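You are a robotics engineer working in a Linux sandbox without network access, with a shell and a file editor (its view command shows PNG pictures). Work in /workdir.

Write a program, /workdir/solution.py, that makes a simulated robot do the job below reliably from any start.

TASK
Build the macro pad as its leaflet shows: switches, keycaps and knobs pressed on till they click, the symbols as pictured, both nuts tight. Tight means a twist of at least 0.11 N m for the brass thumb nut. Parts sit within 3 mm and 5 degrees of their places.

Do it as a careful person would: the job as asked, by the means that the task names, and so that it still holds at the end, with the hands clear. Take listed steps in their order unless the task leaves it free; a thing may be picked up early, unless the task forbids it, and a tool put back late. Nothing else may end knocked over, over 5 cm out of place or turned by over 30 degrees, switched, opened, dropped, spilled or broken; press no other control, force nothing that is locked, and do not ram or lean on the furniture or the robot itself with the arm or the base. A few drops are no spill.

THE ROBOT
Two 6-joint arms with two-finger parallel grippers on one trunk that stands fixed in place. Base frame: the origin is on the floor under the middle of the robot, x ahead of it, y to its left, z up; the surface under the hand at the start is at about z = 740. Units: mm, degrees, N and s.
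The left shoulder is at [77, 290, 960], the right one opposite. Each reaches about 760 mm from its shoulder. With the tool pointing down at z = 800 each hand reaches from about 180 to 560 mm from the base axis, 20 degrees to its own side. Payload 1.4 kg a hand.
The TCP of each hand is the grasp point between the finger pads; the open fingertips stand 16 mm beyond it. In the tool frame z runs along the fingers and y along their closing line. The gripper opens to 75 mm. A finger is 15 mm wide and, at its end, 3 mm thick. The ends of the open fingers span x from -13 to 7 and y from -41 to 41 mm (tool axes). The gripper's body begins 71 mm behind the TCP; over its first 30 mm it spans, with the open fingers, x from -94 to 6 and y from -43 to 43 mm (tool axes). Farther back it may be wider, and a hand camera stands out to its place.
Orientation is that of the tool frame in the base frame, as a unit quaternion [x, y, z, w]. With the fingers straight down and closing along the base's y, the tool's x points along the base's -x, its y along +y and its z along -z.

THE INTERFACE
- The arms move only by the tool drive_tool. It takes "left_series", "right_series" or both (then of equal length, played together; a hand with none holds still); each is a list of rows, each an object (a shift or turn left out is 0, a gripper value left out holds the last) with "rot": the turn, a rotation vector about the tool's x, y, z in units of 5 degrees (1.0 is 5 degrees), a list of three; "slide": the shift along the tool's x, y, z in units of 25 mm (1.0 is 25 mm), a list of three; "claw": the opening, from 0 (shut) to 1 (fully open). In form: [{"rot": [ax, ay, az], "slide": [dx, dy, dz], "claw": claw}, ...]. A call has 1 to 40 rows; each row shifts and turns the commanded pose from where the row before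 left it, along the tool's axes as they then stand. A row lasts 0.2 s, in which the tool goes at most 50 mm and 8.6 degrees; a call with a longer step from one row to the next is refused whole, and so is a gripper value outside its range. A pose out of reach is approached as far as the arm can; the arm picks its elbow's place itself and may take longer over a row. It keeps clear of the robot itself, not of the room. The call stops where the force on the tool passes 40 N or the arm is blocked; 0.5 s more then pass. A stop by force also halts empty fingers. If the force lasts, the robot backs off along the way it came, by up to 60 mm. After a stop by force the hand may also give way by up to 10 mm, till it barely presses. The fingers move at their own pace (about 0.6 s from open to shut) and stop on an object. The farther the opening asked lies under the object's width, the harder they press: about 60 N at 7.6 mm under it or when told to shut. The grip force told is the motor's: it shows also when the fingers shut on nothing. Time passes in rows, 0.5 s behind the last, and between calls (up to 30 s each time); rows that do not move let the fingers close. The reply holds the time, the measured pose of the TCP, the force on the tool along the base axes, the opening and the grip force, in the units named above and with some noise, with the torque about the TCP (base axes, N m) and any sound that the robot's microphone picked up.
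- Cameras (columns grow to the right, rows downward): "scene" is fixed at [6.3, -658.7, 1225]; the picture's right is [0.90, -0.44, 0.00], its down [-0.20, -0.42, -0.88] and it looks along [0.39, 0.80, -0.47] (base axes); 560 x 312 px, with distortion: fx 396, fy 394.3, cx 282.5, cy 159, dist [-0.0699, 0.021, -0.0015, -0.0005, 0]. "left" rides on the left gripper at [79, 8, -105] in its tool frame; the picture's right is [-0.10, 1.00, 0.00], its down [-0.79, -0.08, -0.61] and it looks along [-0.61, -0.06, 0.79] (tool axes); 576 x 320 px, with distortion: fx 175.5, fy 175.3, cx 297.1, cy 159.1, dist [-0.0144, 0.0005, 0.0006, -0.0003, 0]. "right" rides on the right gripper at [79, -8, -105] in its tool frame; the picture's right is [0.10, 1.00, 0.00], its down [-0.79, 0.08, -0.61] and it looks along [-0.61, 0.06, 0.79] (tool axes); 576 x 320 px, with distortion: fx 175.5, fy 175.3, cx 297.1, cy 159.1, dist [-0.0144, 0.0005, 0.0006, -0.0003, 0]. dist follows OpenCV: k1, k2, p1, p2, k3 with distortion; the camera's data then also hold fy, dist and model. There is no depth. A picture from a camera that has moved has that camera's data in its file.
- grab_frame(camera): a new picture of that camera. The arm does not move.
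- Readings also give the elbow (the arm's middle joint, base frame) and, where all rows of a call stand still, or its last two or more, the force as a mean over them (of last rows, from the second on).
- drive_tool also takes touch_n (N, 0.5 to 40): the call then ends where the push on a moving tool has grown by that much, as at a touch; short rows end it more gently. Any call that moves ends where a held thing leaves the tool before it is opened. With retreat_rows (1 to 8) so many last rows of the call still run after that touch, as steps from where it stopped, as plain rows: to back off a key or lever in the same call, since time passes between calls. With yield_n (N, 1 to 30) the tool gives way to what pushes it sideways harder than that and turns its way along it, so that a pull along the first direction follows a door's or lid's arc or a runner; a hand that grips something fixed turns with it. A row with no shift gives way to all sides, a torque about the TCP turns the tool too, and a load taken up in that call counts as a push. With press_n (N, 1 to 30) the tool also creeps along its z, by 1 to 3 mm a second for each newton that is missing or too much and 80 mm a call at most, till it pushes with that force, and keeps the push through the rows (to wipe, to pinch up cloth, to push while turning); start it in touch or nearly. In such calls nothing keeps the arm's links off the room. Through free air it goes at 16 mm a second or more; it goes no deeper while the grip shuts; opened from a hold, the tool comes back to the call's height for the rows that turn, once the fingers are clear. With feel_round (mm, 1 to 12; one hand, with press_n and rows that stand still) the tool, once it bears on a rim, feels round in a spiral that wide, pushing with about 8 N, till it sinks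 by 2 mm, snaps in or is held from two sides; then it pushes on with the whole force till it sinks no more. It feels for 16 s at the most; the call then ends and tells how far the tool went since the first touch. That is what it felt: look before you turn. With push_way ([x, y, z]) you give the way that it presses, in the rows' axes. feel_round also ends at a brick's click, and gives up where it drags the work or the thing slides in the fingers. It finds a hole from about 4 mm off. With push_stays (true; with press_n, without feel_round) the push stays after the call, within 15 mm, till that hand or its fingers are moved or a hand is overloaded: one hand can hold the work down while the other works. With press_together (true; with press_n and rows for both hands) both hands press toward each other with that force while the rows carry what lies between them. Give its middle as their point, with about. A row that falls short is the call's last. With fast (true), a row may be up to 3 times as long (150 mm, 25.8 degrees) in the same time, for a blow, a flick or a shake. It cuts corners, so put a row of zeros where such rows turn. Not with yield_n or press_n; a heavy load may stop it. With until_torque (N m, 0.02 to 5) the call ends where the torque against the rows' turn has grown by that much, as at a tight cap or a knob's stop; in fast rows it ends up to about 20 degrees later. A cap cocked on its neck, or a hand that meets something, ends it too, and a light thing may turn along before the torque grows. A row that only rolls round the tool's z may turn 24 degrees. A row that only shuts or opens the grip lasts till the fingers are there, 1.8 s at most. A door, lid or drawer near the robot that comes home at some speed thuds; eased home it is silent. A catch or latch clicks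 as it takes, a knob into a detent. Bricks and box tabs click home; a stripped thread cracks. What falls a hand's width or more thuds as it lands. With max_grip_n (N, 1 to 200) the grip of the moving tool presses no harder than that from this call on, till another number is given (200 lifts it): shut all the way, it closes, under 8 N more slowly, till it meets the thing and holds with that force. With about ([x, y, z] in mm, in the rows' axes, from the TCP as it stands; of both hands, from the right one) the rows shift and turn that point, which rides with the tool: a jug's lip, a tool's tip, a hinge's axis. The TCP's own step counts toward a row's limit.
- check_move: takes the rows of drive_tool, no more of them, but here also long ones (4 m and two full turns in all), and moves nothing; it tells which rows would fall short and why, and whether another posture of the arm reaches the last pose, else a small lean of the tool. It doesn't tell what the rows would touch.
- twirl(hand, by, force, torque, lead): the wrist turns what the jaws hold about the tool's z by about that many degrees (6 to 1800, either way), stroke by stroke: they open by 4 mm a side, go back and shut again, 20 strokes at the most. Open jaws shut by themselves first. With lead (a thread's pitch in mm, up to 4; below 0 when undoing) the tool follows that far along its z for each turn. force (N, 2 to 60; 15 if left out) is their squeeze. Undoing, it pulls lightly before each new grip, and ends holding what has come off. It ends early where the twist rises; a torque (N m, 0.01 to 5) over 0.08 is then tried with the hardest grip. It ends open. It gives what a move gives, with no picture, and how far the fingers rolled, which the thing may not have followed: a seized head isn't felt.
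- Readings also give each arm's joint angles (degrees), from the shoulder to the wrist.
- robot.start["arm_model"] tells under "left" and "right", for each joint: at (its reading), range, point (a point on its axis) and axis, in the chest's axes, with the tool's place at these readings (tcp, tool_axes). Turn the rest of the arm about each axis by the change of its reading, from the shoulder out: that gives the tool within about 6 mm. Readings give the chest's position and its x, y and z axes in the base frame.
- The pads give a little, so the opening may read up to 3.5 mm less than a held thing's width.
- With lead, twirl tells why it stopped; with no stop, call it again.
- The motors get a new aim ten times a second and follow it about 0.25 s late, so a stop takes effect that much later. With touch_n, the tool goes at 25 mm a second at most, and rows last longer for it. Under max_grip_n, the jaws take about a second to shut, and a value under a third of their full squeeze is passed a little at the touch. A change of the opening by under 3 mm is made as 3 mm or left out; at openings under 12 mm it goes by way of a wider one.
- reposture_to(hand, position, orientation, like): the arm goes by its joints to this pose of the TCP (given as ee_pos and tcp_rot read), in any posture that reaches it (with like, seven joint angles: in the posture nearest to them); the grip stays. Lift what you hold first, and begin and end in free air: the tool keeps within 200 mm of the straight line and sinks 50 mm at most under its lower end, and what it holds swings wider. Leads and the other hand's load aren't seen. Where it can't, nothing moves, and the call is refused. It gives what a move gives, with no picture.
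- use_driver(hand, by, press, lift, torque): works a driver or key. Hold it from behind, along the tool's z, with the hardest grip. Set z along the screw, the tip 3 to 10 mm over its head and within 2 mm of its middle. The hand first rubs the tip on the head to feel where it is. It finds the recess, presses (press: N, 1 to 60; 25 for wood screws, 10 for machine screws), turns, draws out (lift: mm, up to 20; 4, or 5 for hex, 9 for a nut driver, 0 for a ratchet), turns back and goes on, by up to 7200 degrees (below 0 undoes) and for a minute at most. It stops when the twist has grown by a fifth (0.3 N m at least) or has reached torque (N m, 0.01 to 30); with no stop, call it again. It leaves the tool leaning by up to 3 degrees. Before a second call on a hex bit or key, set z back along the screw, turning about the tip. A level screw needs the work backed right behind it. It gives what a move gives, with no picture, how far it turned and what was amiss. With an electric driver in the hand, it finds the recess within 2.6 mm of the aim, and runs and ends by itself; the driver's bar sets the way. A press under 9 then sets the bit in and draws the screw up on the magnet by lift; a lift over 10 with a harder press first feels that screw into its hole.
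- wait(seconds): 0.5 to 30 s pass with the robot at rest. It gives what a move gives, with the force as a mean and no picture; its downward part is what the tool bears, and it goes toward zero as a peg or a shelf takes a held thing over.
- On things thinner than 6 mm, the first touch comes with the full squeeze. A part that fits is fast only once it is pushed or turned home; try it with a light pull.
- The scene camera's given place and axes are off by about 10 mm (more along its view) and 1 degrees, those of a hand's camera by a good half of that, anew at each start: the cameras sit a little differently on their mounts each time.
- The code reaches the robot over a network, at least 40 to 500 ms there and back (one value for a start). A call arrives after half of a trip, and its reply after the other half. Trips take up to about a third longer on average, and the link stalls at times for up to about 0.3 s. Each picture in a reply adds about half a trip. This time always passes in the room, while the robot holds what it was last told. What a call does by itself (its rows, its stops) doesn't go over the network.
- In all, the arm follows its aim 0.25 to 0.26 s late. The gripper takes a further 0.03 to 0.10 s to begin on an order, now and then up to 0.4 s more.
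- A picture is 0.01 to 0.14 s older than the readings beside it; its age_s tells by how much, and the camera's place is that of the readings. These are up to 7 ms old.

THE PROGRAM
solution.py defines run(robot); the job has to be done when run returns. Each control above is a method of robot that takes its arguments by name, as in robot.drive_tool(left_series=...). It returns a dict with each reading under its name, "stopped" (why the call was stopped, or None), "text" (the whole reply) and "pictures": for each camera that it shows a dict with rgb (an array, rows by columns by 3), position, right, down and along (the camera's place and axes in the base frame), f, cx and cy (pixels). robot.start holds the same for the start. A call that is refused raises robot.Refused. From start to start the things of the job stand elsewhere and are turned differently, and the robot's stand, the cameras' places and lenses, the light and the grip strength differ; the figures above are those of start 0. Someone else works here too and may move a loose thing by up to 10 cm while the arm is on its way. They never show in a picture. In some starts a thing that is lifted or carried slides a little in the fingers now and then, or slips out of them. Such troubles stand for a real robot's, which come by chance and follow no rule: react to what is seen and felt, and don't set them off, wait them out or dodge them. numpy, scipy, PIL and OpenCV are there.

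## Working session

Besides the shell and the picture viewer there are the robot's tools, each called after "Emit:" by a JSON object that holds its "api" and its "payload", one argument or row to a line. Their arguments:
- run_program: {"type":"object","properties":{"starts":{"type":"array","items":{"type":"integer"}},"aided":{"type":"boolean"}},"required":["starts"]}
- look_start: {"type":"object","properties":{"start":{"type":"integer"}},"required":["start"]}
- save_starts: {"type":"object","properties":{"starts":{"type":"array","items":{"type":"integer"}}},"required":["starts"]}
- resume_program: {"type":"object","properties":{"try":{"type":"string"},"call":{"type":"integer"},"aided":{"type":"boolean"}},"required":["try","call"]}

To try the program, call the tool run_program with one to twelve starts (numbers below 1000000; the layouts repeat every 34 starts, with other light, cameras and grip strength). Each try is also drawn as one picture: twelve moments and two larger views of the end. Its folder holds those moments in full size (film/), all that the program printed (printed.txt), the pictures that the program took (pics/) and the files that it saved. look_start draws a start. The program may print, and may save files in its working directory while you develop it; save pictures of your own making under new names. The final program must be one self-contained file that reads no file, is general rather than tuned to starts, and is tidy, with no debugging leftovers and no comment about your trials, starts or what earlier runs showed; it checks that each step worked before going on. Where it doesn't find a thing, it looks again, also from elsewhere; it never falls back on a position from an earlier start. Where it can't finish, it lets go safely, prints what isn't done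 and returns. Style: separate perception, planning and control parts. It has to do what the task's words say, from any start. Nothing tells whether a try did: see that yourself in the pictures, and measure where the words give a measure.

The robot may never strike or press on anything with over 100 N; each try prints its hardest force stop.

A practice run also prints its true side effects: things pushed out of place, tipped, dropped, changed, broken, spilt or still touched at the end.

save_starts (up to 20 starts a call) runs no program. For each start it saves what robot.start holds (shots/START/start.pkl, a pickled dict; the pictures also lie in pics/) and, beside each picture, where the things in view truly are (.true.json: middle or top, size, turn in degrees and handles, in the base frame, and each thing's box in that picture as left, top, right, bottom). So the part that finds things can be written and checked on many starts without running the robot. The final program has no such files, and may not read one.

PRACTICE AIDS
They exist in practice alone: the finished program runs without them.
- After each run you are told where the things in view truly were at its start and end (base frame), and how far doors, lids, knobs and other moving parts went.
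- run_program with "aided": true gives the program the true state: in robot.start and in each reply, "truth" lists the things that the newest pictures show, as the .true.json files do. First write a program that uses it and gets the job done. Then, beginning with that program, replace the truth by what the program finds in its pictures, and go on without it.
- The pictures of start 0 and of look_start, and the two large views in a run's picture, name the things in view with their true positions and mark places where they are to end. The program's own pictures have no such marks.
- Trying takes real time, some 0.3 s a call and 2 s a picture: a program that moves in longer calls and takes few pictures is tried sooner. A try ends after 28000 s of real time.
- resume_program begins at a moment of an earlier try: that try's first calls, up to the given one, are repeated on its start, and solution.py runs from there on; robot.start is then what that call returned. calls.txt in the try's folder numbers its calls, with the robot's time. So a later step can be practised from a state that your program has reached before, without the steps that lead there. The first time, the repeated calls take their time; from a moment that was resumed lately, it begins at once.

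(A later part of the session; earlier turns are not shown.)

```bash
cd /workdir; cat src/k_skills.py
```

```text
# =============================================================================
# Control: taking, putting down and fitting
# =============================================================================
class Handling:
    """The moves of one hand with one thing."""
    GRIP_N = 35.0

    def __init__(self, cell, arm):
        self.cell, self.arm = cell, arm
        cell.use(arm)

    def look(self):
        picture = self.cell.look(self.arm)
        if self.cell.case.lost:
            raise Missing("the case is not where it was")
        return picture

    def align(self, goal, across, along, point=(0, 0, 10), rounds=3, see=None):
        """Corrects and looks in turn, till the hand is seen at the pose that `goal()` gives."""
        for _ in range(rounds):
            self.arm.settle(goal(), across, along, point, 8)
            picture = self.look()
            if see:
                see(picture)
            if self.arm.settle(goal(), 1.25 * across, 1.25 * along, point, 0):
                break
        return picture

    def follow_part(self, picture, part, slack):
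        """Refines the pose of a part that lies about. Returns what it explains of the picture."""
        moves, limits = freedoms(part.kind, part.pose, False, (slack, slack, 0.02), 3.0)
        if tilt_of(part.pose) % 180 > 10:
            moves, limits = np.vstack([moves[:3], np.r_[0, 0, 0, np.radians(2.5) * UP]]), np.r_[limits[:3], 1.0]
        gain, part.pose = fit_part([Patch(picture, part.pose[:3, 3])], part.kind, part.pose, moves, limits)
        return gain

    def confirm(self, picture, part):
        """Makes sure that the part still lies as it did."""
        _, _, rival = recognise([picture], [part.kind], part.pose[:3, 3], 7.5, self.cell.floor)[0]
        tries = []
        for start in (part.pose, shifted(part.pose, (rival[:3, 3] - part.pose[:3, 3]) * (1, 1, 0))):
            part.pose = start
            tries.append((self.follow_part(picture, part, 3.0), part.pose))
        gain, part.pose = tries[int(tries[1][0] > 1.25 * tries[0][0] + 30)]
        patch = Patch(picture, part.pose[:3, 3], 22)
        own, other = (patch.explain(part.kind, T)[0] for T in (part.pose, rival))
        odd = oddness([picture], part.kind, part.pose[:3, 3])
        log("hover", gain, own, other, odd, part.pose, rival, picture)
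        if gain < 40 or other > 1.25 * own + 30 or odd > 45:
            raise Missing(f"the {part.kind.name} is not where it was")
        if part.vote(picture):
            raise Trouble(f"the {part.kind.name} faces another way than it seemed to")

    def take(self, part, grip):
        arm, kind = self.arm, part.kind
        level = inverse(part.pose) @ grip.tool
        arm.travel(raised(grip.tool, HOVER), grip.opening)
        part.lost = True
        self.confirm(self.look(), part)
        part.guesses = [(np.inf, kind, part.pose)]
        arm.settle(raised(part.pose @ level, HOVER), 2.0, 4.0, tries=4)
        for height, across, along in ((10, 0.9, 2.0), (0, 0.8, 0.6)):
            arm.slide(raised(part.pose @ level, height + 1), 4)
            picture = self.align(lambda: raised(part.pose @ level, height), across, along, rounds=2,
                                 see=lambda picture: self.follow_part(picture, part, 1.5))
            if part.vote(picture):
                raise Trouble(f"the {kind.name} faces another way than it seemed to")
        miss = arm.error(part.pose @ level)
        if np.abs(miss[:3]).max() > 3.5:
            raise Trouble(f"the fingers do not get round the {kind.name}")
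        arm.fingers(0, 2, max_grip_n=self.GRIP_N)
        hold = inverse(arm.tool) @ part.pose
        hold[1, 3] = 0
        if grip.square:
            hold[:3, :3] = squared(kind, hold[:3, :3])
        width = np.ptp(apply(hold, kind.points)[:, 1])
        log("closed", arm.opening, width, miss, hold[:3, 3], "wanted", grip.hold[:3, 3])
        if not width - 6 < arm.opening < width + 1.5:
            arm.fingers(grip.opening, 2)
            raise Trouble(f"the {kind.name} does not lie well in the fingers")
        arm.held, arm.hold = part, hold
        arm.rise(HOVER)
        self.see_held(self.look())

    def see_held(self, picture, reach=4.0, level=False):
        """Refines the held part's pose in the hand: shifts it across the line of sight, or on the level, and
        lets a keycap, with its sloping sides, roll between the pads. Returns how far it was shifted."""
        arm, kind = self.arm, self.arm.held.kind
        tool = picture.pose @ inverse(arm.model.mount)
        T, across = tool @ arm.hold, tool[:3, 1]
        way = unit(np.cross(across, UP if level else T[:3, 3] - picture.eye))
        roll = unit(np.cross(across, T[:3, 2])) * (kind.family == "keycap" and tilt_of(T) < 15)
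        patch = Patch(picture, T[:3, 3], 19)
        steps = np.linspace(-reach, reach, 2 * int(reach / 0.8) + 1)
        best = max(steps, key=lambda step: patch.explain(kind, shifted(T, step * way))[0] - step ** 2)
        moves = np.array([np.r_[0.4 * way, 0, 0, 0], np.r_[0.4 * across, 0, 0, 0], np.r_[0, 0, 0, 0.04 * roll]])
        gain, seen = fit_part([patch], kind, shifted(T, best * way), moves, np.array([4.0, 1.2, 0.7]), 6)
        change = difference(T, seen) * (gain > 60)
        hold = inverse(tool) @ nudged(T, np.r_[(change[:3] @ way) * way, change[3:]])
        sides = apply(hold, kind.points)[:, 1]
        arm.hold = shifted(hold, (0, -(sides.min() + sides.max()) / 2, 0))
        log("   held", gain, change[:3] @ way, np.degrees(change[3:] @ roll), np.degrees(np.arcsin(arm.hold[1, 2])))
        return abs(change[:3] @ way)

    def let_go(self, opening, lift=HOVER):
        self.arm.fingers(opening, 3)
        self.arm.held = None
        self.arm.rise(lift)

    def put_down(self, part, tool, opening):
        """Sets the held part down where it is with the tool in this pose."""
        arm, kind = self.arm, part.kind
        spot = (tool @ arm.hold)[:3, 3]

        def goal(height):
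            T = resting(kind, tool[:3, :3] @ arm.hold[:3, :3], spot, self.cell.floor) @ inverse(arm.hold)
            return raised(T, height + max(0, self.cell.floor(spot) + 0.7 - apply(T, hand_points(0)[0])[:, 2].min()))

        arm.travel(goal(HOVER))
        self.see_held(self.look())
        arm.slide(goal(5), 5)
        self.align(lambda: goal(4), 2.5, 1.5, rounds=1)
        arm.slide(goal(0.5), 1.5)
        arm.settle(goal(0), 4.0, 0.6, tries=5)
        T = arm.tool @ arm.hold
        log("put", T, arm.error(goal(0)))
        part.lost = not part.upright or tilt_of(T) > 10
        level = exp_rot(np.cross(T[:3, 2], UP)) @ T[:3, :3]
        part.pose = T if part.lost else resting(kind, level, T[:3, 3], self.cell.floor)
        self.let_go(opening + 4)

    def push(self, force, point):
        """Leans on a point of the hand from above with this force, and eases off."""
        arm = self.arm
        rest, load = arm.rest, arm.load(-force * UP, apply(arm.tool, point))
        arm.play([rest + share * load for share in (0.25, 0.5, 0.75, 1, 1, 1, 1, 0.6, 0.2)])


class Pecking(Handling):
    """Finds a narrow opening by touching down again and again, each time a little elsewhere."""
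    SEARCH = [(0, 0)] * 4 + [0.42 * np.sqrt(i) * np.array([np.cos(2.4 * i), np.sin(2.4 * i)]) for i in range(2, 19)]

    def __init__(self, cell, arm):
        super().__init__(cell, arm)
        self.trim, self.pecks, self.clicks = np.zeros(6), 0, arm.clicks

    @property
    def clicked(self):
        return self.arm.clicks > self.clicks

    def peck(self, goal, point, depth=5.0):
        """One touch at the pose that `goal()` gives. Returns the picture after it and the miss of the point."""
        arm = self.arm
        arm.peck(goal(), self.trim, max(5.0, 3 - arm.error(goal(), point)[2]), depth)
        self.cell.doubt_case(0.3)
        picture = self.look()
        miss = arm.error(goal())
        miss[:3] = (arm.error(goal(), point)[:3] - np.cross(miss[3:], arm.tool[:3, :3] @ point)) * (1, 1, 0)
        self.trim += np.clip(miss, -4, 4) * max(0.35, 1 / (1 + 0.7 * self.pecks))
        self.pecks += 1
        return picture, -arm.error(goal(), point)[:3]


class Fitting(Pecking):
    """Brings a held part into its seat."""

    def __init__(self, cell, arm, seat, yaw, lean):
        super().__init__(cell, arm)
        self.part, self.seat, self.kind, self.yaw, self.lean = arm.held, seat, seat.kind, yaw, lean

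    @property
    def foot(self):
        return apply(self.arm.hold, (0, 0, -self.kind.height / 2))

    def axes(self):
        """The tool's axes that hold the part upright, or as nearly so as the arm reaches."""
        arm, R = self.arm, self.cell.case.pose[:3, :3] @ tool_down(self.yaw, self.lean)
        trials = np.array([exp_rot(share * np.cross(R @ arm.hold[:3, 2], UP)) @ R for share in (1, 0.7, 0.4, 0)])
        margins = arm.margin(tool_poses(trials, self.seat.at(self.seat.mouth + 6)[:3, 3], arm.hold[:3, 3]))
        return trials[np.minimum(margins, 8).argmax()]

    def goal(self, height, aside=(0, 0)):
        """The tool's pose with the part this far from the seat's mouth."""
        middle = self.seat.at(self.seat.mouth + height)[:3, 3] + self.cell.case.pose[:3, :2] @ aside
        return tool_poses(self.axes(), middle, self.arm.hold[:3, 3])

    def flat_spot(self):
        """The nearest free place on the top round the seat: its height and its offset from the seat's mouth."""
        cell, seat = self.cell, self.seat
        height = FRAME_HEIGHT * cell.framed - seat.mouth
        asides = np.array([(x, y) for x in (-24, -21, -18, -15, 0, 15, 18, 21, 24) for y in range(-24, 25, 6)], float)
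        asides = asides[np.abs(asides[:, 1] + seat.y) < PLATE[1] - 4]
        places = asides + (0, seat.y)
        rise = [part.solid() for part in cell.parts if part.seat]
        rise += [(*box(cell.case.pose, (-3.5, y - 3.5, 0), (3.5, y + 3.5, SHAFT_HEIGHT)), 3.5)
                 for y in STUDS_Y + SHAFTS_Y]
        points = apply(cell.case.pose, np.c_[places, np.full(len(places), 8.0)])
        room = np.min([distance(points, solid) for solid in rise], axis=0) - self.kind.width / 2
        room[inside(places, WINDOW + (4, 8), (0, WINDOW_Y))] = -9
        tools = np.array([self.goal(height, aside) for aside in asides])
        room = np.minimum(room, clearance(tools, self.arm.opening + 1, rise) + 1)
        cost = 3 * np.maximum(3 - room, 0) + np.maximum(np.abs(asides[:, 0]) - 20, 0) / 2
        cost += np.linalg.norm(asides, axis=1) / 10 + reach_cost(self.arm, tools, 12, 20)
        return height, asides[cost.argmin()]

    def gauge(self):
        """Sets the part down on a flat spot. That tells how far it stands out of the fingers, and the picture
        then tells where it lies between them."""
        arm, (height, aside) = self.arm, self.flat_spot()
        arm.slide(self.goal(10, aside), 4)
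        self.align(lambda: self.goal(9, aside), 1.5, 2.5, self.foot, 1)
        arm.slide(self.goal(height + 6, aside), 4)
        for touch in range(5):
            picture, miss = self.peck(lambda: self.goal(height, aside), self.foot, 7.0 if touch % 2 else 5.5)
            sight = unit((arm.model.mount[:3, 3] - arm.hold[:3, 3]) * (1, 0, 1)) @ arm.tool[:3, :3].T
            shift = np.clip(-miss[2] * sight / max(sight[2], 0.2), -3, (3, 3, 4))
            arm.hold = shifted(arm.hold, shift @ arm.tool[:3, :3])
            self.see_held(picture, 3.2, True)
            log("gauge", aside, miss, arm.force[2], arm.hold[:3, 3], picture)
            if touch and abs(miss[2]) < 0.45:
                break
        arm.slide(self.goal(6, aside), 4)
        arm.slide(self.goal(6), 4)

    def press_in(self):
        """Presses the part down with the fingers that hold it. Tells whether it has gone in for good."""
        for force in self.seat.forces:
            if not self.clicked:
                self.push(force, self.foot)
        picture = self.look()
        depth = self.arm.error(self.goal(0), self.foot)[2]
        slip = self.see_held(picture, 3.2, True)
        enough = {"switch": 1.6, "nut": 2.2}.get(self.kind.family, self.seat.mouth - self.seat.home - 0.7)
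        log("pressed", self.clicked, depth, slip, picture)
        return self.clicked or depth - slip > enough

    def enter(self):
        arm = self.arm
        arm.travel(arm.within_reach(self.goal(16)))
        self.see_held(self.look())
        self.gauge()
        stretch = rot_z(self.yaw)[:2, :2] * (1 + max(self.lean, 0) / 40, 1)
        for count, aside in enumerate(np.array(self.SEARCH) @ stretch.T, 1):
            picture, miss = self.peck(lambda: self.goal(0, aside), self.foot)
            log("peck", np.array(aside), miss, arm.force[2], self.clicked, picture)
            sunk = miss[2] < -self.seat.sunk
            if self.clicked or sunk and self.press_in():
                return
            if sunk or count == 10:
                arm.slide(self.goal(8), 4)
                self.gauge()
        raise Trouble(f"the {self.kind.name} does not go in")

    def fit(self):
        """Takes the part into its seat and lets go. A nut is left standing on its thread."""
        self.enter()
        self.part.seat, self.part.lost, self.part.presses = self.seat, False, 0
        self.cell.update_case()
        self.let_go(self.kind.width + (8 if abs(wrap(self.yaw, 180)) > 45 else 3.5))
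        self.part.fast = self.clicked and self.kind is not NUT


class Pressing(Pecking):
    """Presses a part home with the shut fingers."""
    FORCES = (16, 24, 32)

    def press(self, seat, height, yaw, lean):
        """The part's underside is at this height. Tells whether it has clicked."""
        arm, case, tip = self.arm, self.cell.case, fingertip(lean)

        def goal(above=0.0):
            top = apply(case.pose, (0, seat.y, max(height, seat.home + 0.8) + seat.kind.height + above))
            return tool_poses(tool_down(yaw, lean), top, tip)

        arm.travel(arm.within_reach(goal(HOVER)))
        arm.fingers(0, 1, max_grip_n=15)
        arm.slide(goal(9), 4)
        self.align(lambda: goal(8), 1.5, 2.5, tip, 1)
        for force in self.FORCES:
            for _ in range(6):
                _, miss = self.peck(goal, tip, 3.0)
                log("top", force, miss)
                if np.linalg.norm(miss[:2]) < 1.6:
                    self.push(force, tip)
                    break
            if self.clicked:
                break
        arm.rise(HOVER)
        return self.clicked
```

```bash
cd /workdir; cat src/m_job.py; cat src/l_large.py
```

```text
# =============================================================================
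# The job
# =============================================================================
class Job:
    """Goes through the leaflet's steps. A step is a method that tells whether it is done or has only come nearer."""
    EASY_X, FARTHEST_X, MOST_DRAG = 445.0, 655.0, 38.0

    def __init__(self, robot):
        self.robot, self.cell = robot, Cell(robot)
        self.random, self.failures = np.random.default_rng(0), 0
        self.scout = Scout(self.cell, self.whim)
        self.regrasps = 0

    def whim(self, shape=None):
        return self.random.uniform(0, min(2.0 * self.failures, 6), shape)

    def steps(self):
        case = self.cell.case
        steps = [("finding the board", self.get_bearings), ("finding the parts", self.take_stock),
                 ("drawing the case nearer", self.draw_case_nearer)]
        steps += [(f"switch {i + 1}", partial(self.fill, Seat(case, SWITCH, y))) for i, y in enumerate(SOCKETS_Y)]
        steps += [("the frame", self.put_frame_on)]
        steps += [(f"nut {i + 1}", partial(self.fill, Seat(case, NUT, y))) for i, y in enumerate(STUDS_Y)]
        steps += [(f"the {KEYCAPS[i].name}", partial(self.fill, Seat(case, KEYCAPS[i], SOCKETS_Y[i])))
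                  for i in (2, 1, 0, 4, 3)]
        return steps + [(f"knob {i + 1}", partial(self.fill, Seat(case, KNOB, y))) for i, y in enumerate(SHAFTS_Y)]

    def get_bearings(self):
        pictures = self.robot.start["pictures"]
        if self.failures:
            pictures = {name: self.robot.grab_frame(camera=name)["pictures"][name] for name in pictures}
        self.scout.get_bearings(pictures)
        return True

    def take_stock(self):
        self.scout.search()
        log("stock", self.cell.parts)
        return True

    def refresh(self, kind=None):
        """Looks again at whatever is in doubt, and for a loose part of this kind if none is known."""
        cell, scout = self.cell, self.scout
        for body in [cell.case] + [cell.frame] * (not cell.framed):
            if body.lost:
                scout.find_again(body)
        for part in cell.loose():
            if part.lost:
                cell.forget(part)
                scout.search(part.pose[:3, 3])
        if kind and not cell.loose(kind):
            cell.parts = [part for part in cell.parts if part.seat]
            scout.search()
            if not cell.loose(kind):
                raise Trouble(f"no {kind.name} is to be found")

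    def planner(self, part, seat=None):
        middles = {"nut": STUDS_Y[int(part.pose[1, 3] < 0)], "knob": SHAFTS_Y[0]}
        seat = seat or Seat(self.cell.case, part.kind, middles.get(part.kind.family, WINDOW_Y))
        return Planner(self.cell.arms, self.cell.solids(part), part, seat, self.whim)

    def move(self, part, grip, tool):
        log("plan move", part, grip, tool)
        handling = Handling(self.cell, grip.arm)
        handling.take(part, grip)
        handling.put_down(part, tool, grip.opening)
        part.lost |= not grip.square

    def move_one_of(self, parts):
        """Takes the handiest of these parts to a free spot."""
        ways = [(*self.planner(part).staged(), part) for part in parts]
        cost, grip, tool, part = min(ways, key=lambda way: way[0], default=(np.inf, None, None, None))
        if not np.isfinite(cost):
            raise Trouble("a part cannot be gripped where it lies")
        self.move(part, grip, tool)

    def draw_case_nearer(self):
        """A case at the limit of the arms' reach is drawn toward them, by its studs in turn. Parts that lie in
        its way, or far beyond it, are fetched first."""
        cell = self.cell
        far = apply(inverse(cell.arms[0].model.base), (CASE_X, 0, 0))[0] - self.EASY_X
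        if far < 12:
            return True
        self.refresh()
        x = CASE_X - min(far, self.MOST_DRAG)
        studs = apply(cell.case.pose, [(0, y, 0) for y in STUDS_Y])
        i = studs[:, 0].argmax()
        if studs[i, 0] < x + 8:
            return True
        in_the_way = [part for part in cell.loose() if inside(part.pose[:3, 3], PLATE + (0, 16), (x - 16, 0))]
        beyond = [part for part in cell.loose() if self.failures < 3 and abs(part.pose[1, 3]) < PLATE[1]
                  and part.pose[0, 3] - CASE_X + far > self.FARTHEST_X - self.EASY_X]
        if in_the_way or beyond:
            self.move_one_of(in_the_way + beyond)
            return False
        target = np.r_[x, studs[i, 1:]]
        places = [pose(p=place + (STUD_HEIGHT - 4) * UP) for place in (studs[i], target)]
        solids = [part.solid() for part in cell.parts] + [cell.leaflet.solid]
        cost, arm, yaw, lean = best_grasp(cell.arms, solids, places, YAWS, Dragging.OPENING, Dragging.PAD, self.whim)
        log("plan drag", i, target, cost, arm.hand, yaw, lean)
        if np.isfinite(cost):
            Dragging(cell, arm).drag(STUDS_Y[i], target, yaw, lean)
        return not np.isfinite(cost)

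    def fill(self, seat):
        """Brings a part into the seat, or makes fast the one that is in it."""
        cell = self.cell
        self.refresh()
        found = [part for part in cell.loose(seat.kind) if seat.bears(part) and (seat.kind is NUT or self.failures < 3)]
        for part in found[:1]:
            part.seat = seat
            cell.update_case()
        parts = [part for part in cell.parts if part.seat is seat]
        if parts:
            self.make_fast(parts[0])
        else:
            self.bring(seat)
        return any(part.fast for part in cell.parts if part.seat is seat)

    def bring(self, seat):
        """Fits a part into the seat, or moves one to where it is easier to take."""
        cell = self.cell
        self.refresh(seat.kind)
        planners = [self.planner(part, seat) for part in cell.loose(seat.kind)]
        (cost, grip, yaw), part = min(((plan.direct(), plan.part) for plan in planners), key=lambda way: way[0][0])
        if cost > REGRASP_COST:
            staged, other = min(((plan.staged(), plan.part) for plan in planners), key=lambda way: way[0][0])
            if staged[0] + 4 * self.regrasps < cost:
                self.regrasps += other.upright
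                self.move(other, *staged[1:])
                return
        if not np.isfinite(cost):
            self.move_one_of([part for part in cell.loose() if any(
                0 < np.linalg.norm(part.pose[:3, 3] - plan.part.pose[:3, 3]) < 45 for plan in planners)])
            return
        log("plan fit", part, grip, cost, yaw)
        Handling(cell, grip.arm).take(part, grip)
        Fitting(cell, grip.arm, seat, yaw, grip.lean).fit()

    def make_fast(self, part):
        seat, height = part.seat, self.scout.height_in(part.seat)
        log("seen", height)
        if height is None:
            part.seat, part.lost = None, True
            self.cell.update_case()
            raise Missing(f"the {part.kind.name} is not in its seat")
        if part.kind is NUT:
            self.tighten(seat, height)
            part.fast = True
        elif part.presses and height < seat.home + 0.7:
            part.fast = True
        elif part.presses > 2:
            part.seat, part.lost = None, True
            self.cell.update_case()
            raise Trouble(f"the {part.kind.name} does not go home")
        else:
            part.presses += 1
            part.fast = self.press_home(seat, height)

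    def press_home(self, seat, height):
        cell = self.cell
        top = pose(p=seat.at(height + seat.kind.height / 2)[:3, 3])
        solids = [cell.leaflet.solid] + [part.solid() for part in cell.parts if part.seat is not seat]
        cost, arm, yaw, lean = best_grasp(cell.arms, solids, [top], YAWS, 0, fingertip(0), self.whim)
        log("plan press", cost, arm.hand, yaw, lean)
        if not np.isfinite(cost):
            raise Trouble(f"no hand can press the {seat.kind.name}")
        return Pressing(cell, arm).press(seat, height, yaw, lean)

    def tighten(self, seat, height):
        cell = self.cell
        arm, lean, yaws = best_stroke(cell.arms, [cell.leaflet.solid], seat.at(seat.home)[:3, 3])
        if arm is None:
            raise Trouble("no hand can turn the nut")
        log("plan stroke", arm.hand, lean, yaws[0], yaws[-1])
        Tightening(cell, arm, seat, height, lean, yaws).tighten()

    def put_frame_on(self):
        cell, ways = self.cell, []
        self.refresh()
        solids = [part.solid() for part in cell.parts] + [cell.leaflet.solid]
        for along in (0, -15, 15, -30, 30):
            places = [T @ pose(p=(0, along, FRAME_HEIGHT / 2)) for T in (cell.frame.pose, raised(cell.case.pose, 8))]
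            cost, *way = best_grasp(cell.arms, solids, places, (-90, 90), Framing.OPENING, Framing.PAD, self.whim)
            ways.append((cost + (along / 14) ** 2, *way, along))
        cost, *way = min(ways, key=lambda way: way[0])
        log("plan frame", cost, way[0].hand, way[1:])
        if not np.isfinite(cost):
            self.move_one_of([part for part in cell.loose()
                              if inside(apply(inverse(cell.frame.pose), part.pose[:3, 3]), (PLATE[0] + 25, 70))])
            return False
        Framing(cell, *way).put_on()
        return True

    def free_hands(self):
        """After a mishap: sets down what a hand holds, and lifts the hands off the work."""
        cell = self.cell
        for arm in cell.arms:
            if arm.parked:
                continue
            if arm.held is None and arm.grip > 5:
                arm.fingers(arm.opening + 6, 2)
            arm.rise(HOVER)
            if arm.held is cell.frame:
                arm.travel(raised(cell.frame.pose, HOVER) @ inverse(arm.hold))
                arm.slide(raised(cell.frame.pose, 1) @ inverse(arm.hold), 3)
                cell.frame.covariance = planar(3, 1.5)
                Handling(cell, arm).let_go(WIDEST)
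            elif arm.held:
                tool = free_spot(arm, cell.solids(arm.held))
                part, part.pose = arm.held, tool @ arm.hold
                Handling(cell, arm).put_down(part, tool, arm.opening + 4)
                part.lost = True

    def persist(self, step):
        """Repeats a step till it is done, with a limit on the failures. Tells whether it was done."""
        self.failures = self.regrasps = 0
        mishap = False
        for _ in range(36):
            try:
                if mishap:
                    self.free_hands()
                    mishap = False
                if step():
                    return True
            except (Trouble, self.robot.Refused, np.linalg.LinAlgError) as trouble:
                print(f"trying again: {trouble}")
                log("TROUBLE", trouble)
                self.failures, mishap = self.failures + 1, True
                if self.failures > 11:
                    break
        return False

    def run(self):
        steps = self.steps()
        while steps and self.persist(steps[0][1]):
            log("DONE", steps[0][0])
            steps.pop(0)
        self.persist(self.withdraw)
        print("not done: " + ", ".join(name for name, _ in steps) if steps else "the macro pad is built")

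    def withdraw(self):
        self.free_hands()
        for arm in self.cell.arms:
            arm.park()
        return True


def run(robot):
    Job(robot).run()


# =============================================================================
# Control: the case, the frame and the nuts
# =============================================================================
class Dragging(Handling):
    """Draws one end of the case over the mat by its stud."""
    GRIP_N, MOST_PULL, OPENING, PAD = 30.0, 14.0, 24.0, (1.5, 0.0, 11.0)

    def pull(self, way):
        """Draws the hand this way, harder and harder till what it holds follows. Returns how far it went."""
        arm, start, force, gone = self.arm, self.arm.tool, 2.0, np.zeros(3)
        while (left := way - gone) @ unit(way) > 3 and force < self.MOST_PULL:
            q = arm.model.joints(shifted(start, gone + unit(left) * min(np.linalg.norm(left), 6)))
            load = arm.load(force * (unit(left) + 0.3 * UP), apply(arm.tool, self.PAD))
            arm.play([q + arm.SAG + load] * 2)
            gone = (apply(arm.tool, self.PAD) - apply(start, self.PAD)) * (1, 1, 0)
            force += 1.2 * (np.linalg.norm(way - gone) > np.linalg.norm(left) - 2.5)
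            log("pull", force, gone, arm.force, arm.error(start))
        arm.fingers(0, 2)
        return (apply(arm.tool, self.PAD) - apply(start, self.PAD)) * (1, 1, 0)

    def drag(self, y, target, yaw, lean):
        arm, case = self.arm, self.cell.case

        def goal(height):
            return tool_poses(tool_down(yaw, lean), apply(case.pose, (0, y, STUD_HEIGHT - 4 + height)), self.PAD)

        arm.travel(arm.within_reach(goal(HOVER)), self.OPENING)
        self.align(lambda: goal(15), 2.0, 3.0, rounds=1)
        arm.slide(goal(1), 4)
        self.align(lambda: goal(0), 1.5, 1.2, rounds=2)
        arm.fingers(0, 2, max_grip_n=self.GRIP_N)
        stud, pivot = apply(case.pose, [(0, y, 0), (0, -y, 0)])
        stud += self.pull((target - stud) * (1, 1, 0))
        along = unit(stud - pivot) * np.sign(y)
        case.pose = pose(np.c_[np.cross(along, UP), along, UP], stud - y * along)
        self.cell.doubt_case(5)
        self.let_go(self.OPENING, 2 * HOVER)
        case.lost = True
        self.look()


class Framing(Pecking):
    """Takes the wooden frame by its long sides and lowers it over the studs."""
    GRIP_N, OPENING, PAD = 30.0, 66.0, np.array([1.5, 0.0, 9.0])

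    def __init__(self, cell, arm, yaw, lean, along):
        super().__init__(cell, arm)
        self.level = tool_poses(tool_down(yaw, lean), np.array([0, along, FRAME_HEIGHT / 2]), self.PAD)
        self.grasp = np.array([0, along, 0])

    def see(self, picture, doubt=1.0):
        """Refines the held frame's pose in the hand."""
        arm, in_world = self.arm, picture.pose
        H = carry(arm.hold[:3, 3] - self.PAD) @ np.kron(np.eye(2), arm.hold[:3, :3])
        covariance = H @ spread((0.5, doubt, doubt), (2 * doubt, 0.7, 0.5)) @ H.T
        frame = Body(frame_edges(), arm.hold, covariance, frame_boxes())
        picture.pose = arm.model.mount
        share = EdgeFit(picture, spread(0.01, 0.001), [frame]).run(8 * doubt).share_found()
        picture.pose = in_world
        log("   frame", share, frame.seen, difference(np.eye(4), self.level @ frame.pose))
        if share > 0.45:
            arm.hold = frame.pose
        elif doubt < 4:
            self.see(picture, 2 * doubt)
        else:
            raise Trouble("the frame is not to be seen in the fingers")

    def take(self):
        arm, frame = self.arm, self.cell.frame

        def goal(height):
            return raised(frame.pose @ self.level, height)

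        def check(_):
            if frame.lost:
                raise Missing("the frame is not where it was")

        arm.travel(arm.within_reach(goal(30)), self.OPENING)
        self.align(lambda: goal(25), 2.0, 4.0, rounds=1, see=check)
        arm.slide(goal(1), 5)
        self.align(lambda: goal(0), 1.2, 1.0, rounds=2, see=check)
        arm.fingers(0, 2, max_grip_n=self.GRIP_N)
        if abs(arm.opening - 2 * PLATE[0] + 1) > 3:
            arm.fingers(self.OPENING, 2)
            raise Trouble("the frame does not lie well in the fingers")
        arm.held, arm.hold = frame, inverse(self.level)
        arm.rise(30)
        self.see(self.look(), 2.0)

    def goal(self, height, aside=(0, 0)):
        """The tool's pose with the frame level and this high over the studs' tops."""
        case, hold = self.cell.case.pose, self.arm.hold
        R = case[:3, :3] @ hold[:3, :3].T
        return pose(R, apply(case, self.grasp + (*aside, STUD_HEIGHT + height)) - R @ apply(hold, self.grasp))

    def ends(self):
        """Where the two holes are from the studs' tops."""
        studs = np.array([(0, y, 0) for y in STUDS_Y])
        return apply(inverse(self.cell.case.pose) @ self.arm.tool @ self.arm.hold, studs) - studs - STUD_HEIGHT * UP

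    def lower(self):
        arm = self.arm
        arm.travel(arm.within_reach(self.goal(14)))
        self.see(self.look())
        self.align(lambda: self.goal(8), 1.2, 2.0, self.PAD, 2, self.see)
        for aside in self.SEARCH:
            picture, _ = self.peck(lambda: self.goal(0, aside), self.PAD, 5.5)
            self.see(picture)
            log("peck", np.array(aside), self.ends().ravel(), arm.force[2], picture)
            if self.ends()[:, 2].max() < -2:
                arm.play([arm.aim + arm.load(-share * UP, arm.tool[:3, 3]) for share in (1, 2, 3, 3)])
                self.see(self.look())
                log("deeper", self.ends().ravel(), arm.force[2])
                if self.ends()[:, 2].max() < -3.5:
                    return
        raise Trouble("the frame does not go over the studs")

    def put_on(self):
        """Puts the frame on the case and sees that it lies flat on it."""
        cell, frame = self.cell, self.cell.frame
        self.take()
        self.lower()
        self.let_go(WIDEST, 35)
        cell.framed = True
        cell.doubt_case(1)
        cell.update_case()
        picture = self.look()
        seen = Body(frame_edges(False), cell.case.pose, spread((1.5, 1.5, 4), (2, 2, 0.5)), frame_boxes())
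        share = EdgeFit(picture, spread(0.1, 0.03), [cell.board, seen]).run(8).share_found()
        gaps = apply(seen.pose, [(0, y, 0) for y in STUDS_Y])[:, 2] - CASE_HEIGHT
        log("framed", share, gaps, seen.pose, picture)
        if gaps.max() > 2.5:
            cell.framed, frame.pose = False, seen.pose
            cell.update_case()
            raise Trouble("the frame does not lie flat on the case")


class Tightening(Handling):
    """Screws a nut down stroke by stroke, and tightens it."""
    PITCH, OPENING = 0.7, 26.0
    LIGHT_N, FIRM_N, TWIST = 15.0, 38.0, 0.2

    def __init__(self, cell, arm, seat, height, lean, yaws):
        super().__init__(cell, arm)
        self.seat, self.height, self.lean, self.yaws = seat, height, lean, yaws

    def tool(self, yaw):
        return nut_tool(self.seat.at(self.height)[:3, 3], yaw, self.lean)

    def swing(self, yaws, opening=None, **options):
        return self.arm.follow(self.arm.model.joints(np.array([self.tool(yaw) for yaw in yaws])), opening, **options)

    def see(self, picture):
        T = self.seat.at(self.height)
        gain, T = fit_part([Patch(picture, T[:3, 3])], NUT, T, np.c_[0.4 * np.eye(3), np.zeros((3, 3))],
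                           np.array([0.5, 0.5, 4.0]))
        log("   nut", gain, T[:3, 3] - self.seat.at(0)[:3, 3], self.height)
        if gain > 60:
            self.height = np.clip(T[2, 3] - self.seat.at(0)[2, 3], self.seat.home, self.seat.mouth)

    def stroke(self, due):
        """Turns the nut once: firmly if it is seen to be down or is due to be, else lightly. Tells if it was tight."""
        arm = self.arm
        self.cell.doubt_case(1.5)
        self.align(lambda: self.tool(self.yaws[0]), 1.5, 1.2, rounds=1, see=self.see)
        down = self.height < self.seat.home + (2.5 if due else 1.2)
        arm.fingers(0, 1, max_grip_n=self.FIRM_N if down else self.LIGHT_N)
        if abs(arm.opening - NUT.width) > 3:
            raise Trouble("the nut does not lie well in the fingers")
        stopped = self.swing(self.yaws[1:], until_torque=self.TWIST)
        log("stroke", down, stopped and stopped[:50], arm.torque, arm.force)
        arm.fingers(self.OPENING, 2)
        return down and "torque" in (stopped or "")

    def swing_back(self):
        misses = [np.linalg.norm(self.arm.error(self.tool(yaw))[3:]) for yaw in self.yaws]
        self.swing(self.yaws[np.argmin(misses)::-1])

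    def tighten(self):
        """Turns till the nut is seen on the frame and its twist has stopped two strokes in a row."""
        arm, seat = self.arm, self.seat
        arm.travel(arm.within_reach(raised(self.tool(self.yaws[0]), HOVER)), self.OPENING)
        self.align(lambda: raised(self.tool(self.yaws[0]), HOVER), 2.0, 4.0, rounds=1)
        arm.slide(self.tool(self.yaws[0]), 4)
        needed, stops = (self.height - seat.home) / (self.PITCH * np.ptp(self.yaws) / 360), 0
        for count in range(int(1.5 * needed) + 8):
            stops = stops + 1 if self.stroke(stops or count >= needed) else 0
            if stops == 2:
                arm.rise(2 * HOVER)
                return
            self.swing_back()
        raise Trouble("the nut does not get tight")
```

```bash
cd /workdir; cat src/j_scout.py; cat src/h_arm.py
```

```text
# =============================================================================
# Control: looking for things
# =============================================================================
class Scout:
    """Moves the cameras about to find the board, the leaflet and the parts."""
    TABLE_HEIGHT = 740.0
    SURVEY = np.array([(x, side * y, 0.0) for side in (1, -1)
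                       for x, row in ((0, (70, 200, 330)), (-150, (330, 200, 70)), (140, (70, 200, 330))) for y in row])
    FAR, CLOSE = (250, 280, 220), (145, 160, 185, 210, 240)
    LEAST_MERIT = 70.0

    def __init__(self, cell, whim):
        self.cell, self.whim = cell, whim
        self.pictures, self.visited = [], []

    def get_bearings(self, data):
        """Finds the board in pictures from all cameras, then lets each hand learn where it truly is."""
        cell, pictures = self.cell, {name: Picture(entry) for name, entry in data.items()}
        for arm in cell.arms:
            picture = pictures[arm.hand]
            arm.model.fit_mount(picture, arm.opening)
            cell.mask(arm, picture)
            picture.pose = picture.reported
        board = find_board(pictures.values(), self.TABLE_HEIGHT)
        for arm in cell.arms:
            arm.model.begin(board)
            cell.locate(arm, pictures[arm.hand], least=0.75)
        for arm in cell.arms:
            cell.use(arm)
            located = []
            for i in range(7):
                place = (FRAME_X, arm.side * (70 + 40 * (i % 3)), 160 - 60 * min(sum(located), 1) + 5 * i)
                arm.travel(arm.within_reach(pose(tool_down(-30 * arm.side * (i % 3), 20), place)), WIDEST)
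                picture = cell.snap(arm)
                arm.model.fit_mount(picture, arm.opening)
                cell.mask(arm, picture)
                located.append(any(cell.locate(arm, picture, widen, 0.7) for widen in (0, 4, 9)))
                if sum(located) >= 3 and arm.model.mount_fits >= 3:
                    break
            else:
                raise Trouble(f"the {arm.hand} camera does not find the board or its own fingers")
        cell.leaflet.stand(*find_leaflet(self.views([(BOARD[0] + 40, y, 0) for y in (-150, -20, 150)], (300, 330))))

    def view(self, point, distances, others=()):
        """A new picture of the point, or None where no camera gets there."""
        cell = self.cell
        arm, tool = best_view(cell.arms, cell.solids(), np.array(point, float), distances, others, self.whim)
        if arm is None:
            return None
        cell.use(arm)
        arm.travel(tool, LOOK_OPENING)
        self.pictures.append(cell.look(arm))
        return self.pictures[-1]

    def views(self, points, distances):
        return [picture for picture in (self.view(point, distances) for point in points) if picture]

    def close_views(self, point):
        """Those of the pictures at hand that show the point well, each from another side."""
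        views, screens = [], self.cell.fixtures()
        for picture in sorted(self.pictures, key=lambda picture: np.linalg.norm(picture.eye - point)):
            ray = picture.eye - point
            good = np.linalg.norm(ray) < 180 and unit(ray)[2] > 0.55 and picture.local(point)[2] > 80
            if (good and picture.shows(picture.project(point + corners([-12] * 3, [12] * 3))[None]).all()
                    and not behind(picture.eye, point[None] - 3 * UP, screens)[0]
                    and all(unit(ray) @ unit(view.eye - point) < 0.93 for view in views)):
                views.append(picture)
        return views[:3]

    def inspect(self, xy, kinds=KINDS, reach=9.0):
        """Looks closely at a spot, and lists the part that lies there if it is a new one."""
        cell = self.cell
        point = np.r_[xy[:2], cell.floor(xy) + 8]
        views = self.close_views(point)
        while len(views) < 3:
            picture = self.view(point, self.CLOSE, views)
            if picture is None:
                break
            views.append(picture)
        if not views:
            return
        found = recognise(views, kinds, xy, reach, cell.floor)
        if np.linalg.norm((found[0][2][:3, 3] - point)[:2]) > 0.7 * reach:
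            found = max(found, recognise(views, kinds, found[0][2][:3, 3], 7.0, cell.floor), key=lambda f: f[0][0])
        guesses = [(merit, kind, raised(T, max(0, resting(kind, T[:3, :3], T[:3, 3], cell.floor)[2, 3] - T[2, 3])))
                   for merit, kind, T in found if merit > self.LEAST_MERIT]
        log("inspect", xy, len(views), guesses and guesses[0][0], guesses and guesses[0][1].name, guesses[0][2] if guesses else pose(p=point), views)
        if guesses:
            merit, _, T = guesses[0]
            rivals = [part for part in cell.parts if np.linalg.norm(T[:3, 3] - part.pose[:3, 3]) < 11]
            if all(merit > 1.2 * part.guesses[0][0] for part in rivals):
                cell.parts = [part for part in cell.parts if part not in rivals]
                self.enter(Part(guesses), views)

    def enter(self, part, views):
        """Lists a new part and makes out which way it faces. Where there are then too many of its kind, the most
        doubtful one is taken for a lacking kind, or for nothing."""
        cell = self.cell
        cell.parts.append(part)
        for picture in views:
            part.vote(picture)
        while not part.legible and len(views) < 7 and (picture := self.view(part.pose[:3, 3], self.CLOSE, views)):
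            views.append(picture)
            part.vote(picture)
        if cell.count(part.kind) > part.kind.count:
            ways = [(other, [guess for guess in other.guesses if guess[1] in self.lacking()])
                    for other in cell.loose(part.kind)]
            other, guesses = min(ways, key=lambda way: way[0].guesses[0][0] - sum(guess[0] for guess in way[1][:1]))
            cell.forget(other)
            log("surplus", other, guesses and guesses[0][1].name)
            if guesses:
                self.enter(Part(guesses), self.close_views(other.pose[:3, 3]))

    def height_in(self, seat):
        """How high a part stands in its seat, or None if no picture from any side shows it there."""
        views = []
        while len(views) < 3 and (picture := self.view(seat.at(seat.home)[:3, 3], self.CLOSE, views)):
            views.append(picture)
            if self.cell.case.lost:
                raise Missing("the case is not where it was")
            if (height := seen_height(views, seat)) is not None:
                return height
        return None

    def lacking(self):
        """The kinds of which fewer parts are known than the kit has."""
        return [kind for kind in KINDS if self.cell.count(kind) < kind.count]

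    def spots(self, least):
        """The places that stand out in the pictures at hand and are neither explained nor inspected."""
        cell, view = self.cell, TopView(ground)
        known = [(T, half + 1.5) for T, half in cell.fixtures()[1:] + [part.solid()[:2] for part in cell.parts]]
        for picture in self.pictures:
            view.add(picture, known + [cell.leaflet.sheet])
        return [(score, point) for score, point in view.spots(least) if distance(point, cell.leaflet.solid) > 0]

    def inspect_spots(self, least):
        """Inspects the spots one after the other, the clear ones first, till no part is lacking."""
        for _ in range(3):
            spots, count = self.spots(least) if self.lacking() else [], len(self.cell.parts)
            log("spots", spots)
            while spots and self.lacking():
                last = self.visited[-1] if self.visited else np.zeros(3)
                _, point = spots.pop(np.argmin([np.linalg.norm(point - last) + 4000 * max(0.9 - score, 0)
                                                for score, point in spots]))
                taken = self.visited + [part.pose[:3, 3] for part in self.cell.parts]
                if all(np.linalg.norm((point - other)[:2]) > 8 for other in taken):
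                    self.visited.append(point)
                    self.inspect(point)
            if len(self.cell.parts) == count:
                break

    def search_slabs(self):
        """Looks for lacking parts on top of the case and the frame."""
        cell = self.cell
        for body in [cell.case] + [cell.frame] * (not cell.framed):
            for y in np.linspace(-120, 120, 9):
                points = apply(body.pose, [(x, y + along, 0) for x in (-16, 0, 16) for along in (-8, 8)])
                picture = self.lacking() and self.view(points.mean(0) + 14 * UP, self.CLOSE)
                for point in points if picture else []:
                    merit, _, T = recognise([picture], self.lacking() or KINDS, point, 10, cell.floor)[0]
                    if merit > 100 and all(np.linalg.norm(T[:3, 3] - part.pose[:3, 3]) > 11 for part in cell.parts):
                        self.inspect(T[:3, 3])

    def sweep(self, points):
        """Looks afresh at the table round these points, if a part is lacking."""
        if self.lacking():
            self.pictures, self.visited = [], []
            self.views(points, self.FAR)
            self.inspect_spots(0.6)

    def search(self, near=None):
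        """Looks for the parts that are lacking: first round a point, then everywhere and ever more closely."""
        points = self.SURVEY
        if near is not None:
            self.pictures = []
            self.inspect(near, self.lacking() or KINDS, 14.0)
            points = points[np.sort(np.linalg.norm(points - near, axis=1).argsort()[:5])]
        self.sweep(points)
        self.sweep(self.SURVEY + (-20, 25, 0))
        self.search_slabs()
        self.inspect_spots(0.4)

    def find_again(self, body):
        """Finds the case or the frame after it has been moved."""
        cell, last = self.cell, body.pose
        pictures = self.views([last[:3, 3] * (1, 1, 0) + (0, y, 0) for y in (-90, 0, 90)], (300, 330))
        wooden = body is cell.frame or cell.framed
        rough = (find_frame if wooden else find_case)(pictures, last)
        tries = [(0, last)]
        for picture in pictures:
            for level in {last[2, 3], 0.0, RAIL_HEIGHT} if body is cell.frame else {last[2, 3]}:
                body.pose = raised(rough, level - rough[2, 3])
                body.covariance = spread((9, 9, 0.01), (0.002, 0.002, 5))
                tries.append((EdgeFit(picture, spread(0.3, 0.1), [body]).run(20).share_found(), body.pose))
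        share, body.pose = max(tries, key=lambda entry: entry[0])
        body.covariance, body.lost = planar(2, 1), share < 0.4
        cell.follow_case()
        if body.lost:
            raise Trouble("the case or the frame is not to be found")


# =============================================================================
# Control: one arm
# =============================================================================
class Trouble(Exception):
    """A step did not go as planned."""


class Missing(Trouble):
    """A thing is not where it was, or has left the fingers."""


class Arm:
    """Drives one arm in its joint space, against the joints' friction and softness."""
    STIFFNESS = np.array([80, 80, 80, 10, 10, 10.0])      # N m / rad
    STICKY = np.radians([0.5, 0.25, 0.3, 1.0, 1.0, 1.0])  # how readily each joint is used for a correction
    MOST_LEAD = np.radians([[-1], [1]]) * [1.0, 1.5, 1.5, 2.0, 2.0, 4.0]
    KICK = np.radians([0.2, 0.3, 0.4, 0.4, 0.4, 0.4])
    FRICTION = np.radians([0.28, 0.78, 0.47, 0.36, 0.45, 0.42])
    SAG = np.radians([0, -0.13, -0.15, 0.03, 0, 0])
    SAFE_Z = 75.0
    SHORT = "out of reach"

    def __init__(self, robot, hand, leaflet):
        self.robot, self.hand, self.leaflet = robot, hand, leaflet
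        self.held = self.hold = None
        self.clicks, self.parked, self.adrift = 0, False, False
        self.side = 1 if hand == "left" else -1
        self.kinematics = Kinematics(robot.start, hand)
        self.model = HandModel(self.kinematics, Picture(robot.start["pictures"][hand]))
        self.q = self.aim = self.kinematics.zero
        self.command = self.kinematics.tool
        self.read(robot.start)

    @property
    def lead(self):
        return self.aim - self.q

    @property
    def tool(self):
        return self.model.tool(self.q, self.lead)

    @property
    def rest(self):
        """The aim at which every joint stays in the middle of its friction."""
        return self.q + self.SAG

    def band(self, q):
        """The leads at which the joints begin to move either way; the shoulder's friction grows with the reach."""
        reach = np.linalg.norm(self.kinematics.forward(q)[:2, 3] - self.kinematics.points[0, :2])
        return self.SAG + np.outer((-1, 1), self.FRICTION * (1, 0.1 + 0.9 * reach / 400, 1, 1, 1, 1))

    def read(self, reply):
        def value(name):
            return reply[f"{self.hand}_{name}"]

        q = np.radians(value("joint angles"))[Kinematics.JOINTS]
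        T, J = self.kinematics.jacobian(q)
        error = difference(T, pose(Rotation.from_quat(value("tcp_rot")).as_matrix(), value("ee_pos")))
        weight = np.r_[np.full(3, 15.0), np.full(3, 1000.0)]
        J = J * weight[:, None]
        q += np.linalg.solve(J.T @ J + 1500 ** 2 * np.eye(6), J.T @ (weight * error))
        self.model.moved(q - self.q)
        self.q = q
        self.opening, self.grip, self.force = value("opening"), value("grip_force"), np.array(value("contact_force"))
        self.torque = np.array(value("wrist_torque"))
        sounds = [line for line in reply["text"].splitlines() if line.startswith("heard")]
        self.clicks += sum("snap" in line or "click" in line for line in sounds)
        log("reply", self, reply)

    def margin(self, T):
        return self.kinematics.margin(self.model.joints(T))

    def resync(self):
        """After a stop, the command lies near the readings."""
        self.aim, self.command, self.adrift = self.q, self.kinematics.forward(self.q), True

    def anchor(self):
        """Sets the command to a known pose again, in free air."""
        self.rise(max(0, self.SAFE_Z - self.tool[2, 3]))
        aim, self.adrift = self.rest, False
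        T = self.kinematics.forward(aim)
        with suppress(self.robot.Refused):
            reply = self.robot.reposture_to(hand=self.hand, position=T[:3, 3].tolist(),
                                            orientation=Rotation.from_matrix(T[:3, :3]).as_quat().tolist(),
                                            like=np.degrees(np.insert(aim, 2, 0)).tolist())
            self.aim, self.command = aim, T
            self.read(reply)
            self.check_hold(reply["stopped"])

    def play(self, aims, opening=None, **options):
        """Commands these joint angles, a row each. Returns why the arm stopped early, if it did."""
        path, command, last = [], self.command, self.aim
        for aim in aims:
            size = difference(command, self.kinematics.forward(aim))
            count = int(max(np.linalg.norm(size[:3]) / 42, np.degrees(np.linalg.norm(size[3:])) / 7.5)) + 1
            for i in range(1, count + 1):
                q = last + (aim - last) * i / count
                step = inverse(command) @ self.kinematics.forward(q)
                step[:3, 3] = step[:3, 3].round(1)
                rot = (np.degrees(log_rot(step[:3, :3])) / 5).round(2)
                row = {"rot": rot.tolist(), "slide": (step[:3, 3] / 25).tolist()}
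                if opening is not None:
                    row["claw"] = float(np.clip(opening / WIDEST, 0, 1))
                command = command @ pose(exp_rot(np.radians(rot) * 5), step[:3, 3])
                path.append((row, q, command))
            last = aim
        for i in range(0, len(path), 40):
            part = path[i:i + 40]
            reply = self.robot.drive_tool(**{f"{self.hand}_series": [row for row, _, _ in part]}, **options)
            self.read(reply)
            _, self.aim, self.command = part[-1]
            stopped = reply["stopped"] or (self.SHORT if self.SHORT in reply["text"] else None)
            if stopped:
                self.resync()
            self.check_hold(stopped)
            if stopped:
                return stopped
        return None

    def check_hold(self, stopped):
        """What has left the fingers is taken to lie somewhere under them."""
        if self.held and (self.opening < 9 or "left the tool" in (stopped or "")):
            lost, self.held = self.held, None
            lost.pose = shifted(lost.pose, ((self.tool @ self.hold)[:3, 3] - lost.pose[:3, 3]) * (1, 1, 0))
            lost.lost = True
            raise Missing("something has slipped out of the fingers")

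    def fingers(self, opening, rows=1, **options):
        return self.play([self.rest] * rows, opening, **options)

    def follow(self, joints, opening=None, **options):
        """Goes through these joint angles, aiming ahead of each by as much as friction holds back."""
        lead, last, aims, run = self.lead, self.q, [], np.zeros(6)
        for q in joints:
            step = q - last
            run = np.where(run * step > 0, run, 0) + step
            lead = np.clip(lead + np.where(np.abs(run) > 0.003, 4 * step, 0), *self.band(q))
            aims.append(q + lead)
            last = q
        return self.play(aims, opening, **options)

    def crowding(self, tools):
        """A cost that grows as the hand nears the robot's own plinth or shoulder."""
        room = np.minimum(self.plinth_room(tools), self.shoulder_room(tools))
        return np.where(room > 4, (np.maximum(28 - room, 0) / 7) ** 2, np.inf)

    def plinth_room(self, tools):
        points = outer_points(inverse(self.model.base) @ tools)
        u, v = points[..., 0] - PLINTH[0], points[..., 2] - PLINTH[1]
        return (np.hypot(np.maximum(u, 0), np.maximum(v, 0)) + np.minimum(np.maximum(u, v), 0)).min(-1)

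    def shoulder_room(self, tools):
        camera = (inverse(self.model.base) @ tools @ self.model.mount)[..., :2, 3]
        return np.linalg.norm(camera - self.kinematics.points[0, :2], axis=-1) - SHOULDER_ROOM

    def within_reach(self, T):
        """The pose, drawn toward the shoulder as far as it takes to reach it."""
        inward = unit((apply(self.model.base, self.kinematics.points[0]) - T[:3, 3]) * (1, 1, 0))
        poses = np.array([shifted(T, inward * d) for d in range(0, 80, 3)])
        return poses[np.argmax(np.minimum(self.margin(poses), 3))]

    def eased(self, T, floor):
        """A pose on the way, moved clear of the things on the table, the leaflet and the robot."""
        T = raised(T, max(0, floor - T[2, 3]))
        T = shifted(T, self.leaflet.normal * max(0, 22 - self.leaflet.room(T)))
        T = shifted(T, np.array([0.7, 0, 0.7]) * max(0, 22 - self.plinth_room(T)))
        return self.within_reach(shifted(T, np.array([1.2, 0, 0]) * max(0, 15 - self.shoulder_room(T))))

    @staticmethod
    def line(start, end, step):
        """Poses along the straight line between two."""
        way = difference(start, end)
        count = int(max(np.linalg.norm(way[:3]), np.degrees(np.linalg.norm(way[3:])) * 4) / step) + 1
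        return np.array([nudged(start, way * (i + 1) / count) for i in range(count)])

    def slide(self, T, step=10.0, **options):
        """A straight move."""
        joints = self.model.joints(self.line(self.tool, T, step))
        if self.kinematics.margin(joints).min() < -5:
            raise Trouble("a pose is out of reach")
        return self.follow(joints, **options)

    def route(self, T, height):
        """Joint angles for the way up, across at this height and down to the pose."""
        now = self.tool
        tops = [raised(P, max(0, height - P[2, 3])) for P in (now, T)]
        up, down = ([self.within_reach(P) for P in self.line(*ends, 12)] for ends in ((now, tops[0]), (T, tops[1])))
        start, end = self.model.joints(np.array([up[-1], down[-1]]))
        count = int(np.degrees(np.abs(end - start) * (2, 2, 1.5, 1, 1, 1)).max() / 7) + 1
        across = []
        for i in range(1, count):
            q = start + (end - start) * i / count
            eased = self.model.joints(self.eased(self.model.tool(q), height))
            across.append(eased if self.kinematics.margin(eased) > 0 and np.abs(eased - q).max() < 1 else q)
        return [*self.model.joints(np.array(up)), *across, end, *self.model.joints(np.array(down[::-1] + [T]))]

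    def travel(self, T, opening=None):
        """Goes to the pose over the things on the table; where the arm falls short on the way, it tries higher."""
        if self.adrift:
            self.anchor()
        for height in (self.SAFE_Z, self.SAFE_Z + 30):
            stopped = self.follow(self.route(T, height), opening)
            if not stopped or stopped == self.SHORT and np.linalg.norm(self.error(T)[:3]) < 20:
                return
            if stopped != self.SHORT:
                break
            if self.crowding(self.tool) > 0:
                self.slide(shifted(self.tool, (30, 0, 10)))
        raise Trouble(f"the {self.hand} arm was stopped: {stopped}")

    def rise(self, height):
        return self.slide(self.within_reach(raised(self.tool, height)), 5)

    def park(self):
        """Goes out of the other arm's way, high over the table's side."""
        if not self.parked:
            self.travel(self.model.base @ pose(tool_down(20 * self.side), (260, 450 * self.side, 960)))
            self.parked = True

    def correct(self, error, point):
        """One small step that takes out this error of a point of the hand, by the nimbler joints."""
        weight = np.r_[np.full(3, 1 / 0.4), np.full(3, 1 / np.radians(1.0))]
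        J = self.model.jacobian(self.q, self.lead, point) * weight[:, None]
        scale = self.STICKY * max(1.0, np.linalg.norm(error[:3]) / 3, np.degrees(np.linalg.norm(error[3:])))
        step = np.linalg.solve(J.T @ J + np.diag(scale ** -2), J.T @ (weight * error))
        band = self.band(self.q)
        edge_lead = np.where(step > 0, band[1], band[0])
        wanted = np.clip(np.abs(step) / np.radians(0.15), 0, 1)
        slack = np.maximum((0.5 * edge_lead - self.lead) * np.sign(step), 0) * np.sign(step)
        lead = self.lead + 0.8 * step + wanted ** 2 * slack
        return self.play([self.q + np.clip(lead, *(band + self.MOST_LEAD))])

    def settle(self, T, across=0.7, along=1.0, point=(0, 0, 10), tries=12):
        """Corrects till a point of the hand is within these distances, level and in height, of its goal."""
        for attempt in range(tries + 1):
            error = self.error(T, point)
            if (np.linalg.norm(error[:2]) < across and abs(error[2]) < along
                    and np.linalg.norm(error[3:]) < np.radians(1.5)):
                return True
            if attempt < tries:
                error[2] = np.sign(error[2]) * max(abs(error[2]) - along / 3, 0)
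                if self.correct(error, apply(self.tool, point)):
                    break
        return False

    def error(self, T, point=(0, 0, 10)):
        offset = pose(p=point)
        return difference(self.tool @ offset, T @ offset)

    def peck(self, T, trim, lift, depth):
        """Lifts the hand and lowers it through the pose T. Every joint makes its last move the same way each
        time, so the hand lands where it did before, but for the change of `trim`."""
        above, through, below = self.model.joints(np.array([raised(T, h) for h in (lift, 1.5, -depth)]))
        way = np.where(np.abs(below - above) > 0.002, np.sign(below - above), (1, 1, 1, 1, -1, 1))
        ahead, back = (np.where(way * side < 0, *self.band(through)) for side in (1, -1))
        extra = np.linalg.solve(self.model.jacobian(self.q, 0, T[:3, 3]), trim)
        out = above - way * np.maximum(self.KICK - np.abs(through - above), 0) + back + extra
        down = [through + (below - through) * share + ahead + extra for share in np.linspace(0, 1, 4)]
        return self.play([self.q + back + extra, out, out, down[0], *down])

    def load(self, force, point, torque=(0, 0, 0)):
        """The change of aim with which the hand pushes with this force (N) and torque (N m) at a point."""
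        J = self.model.jacobian(self.q, self.lead, point)
        return J.T @ np.r_[np.asarray(force) / 1000, torque] / self.STIFFNESS
```

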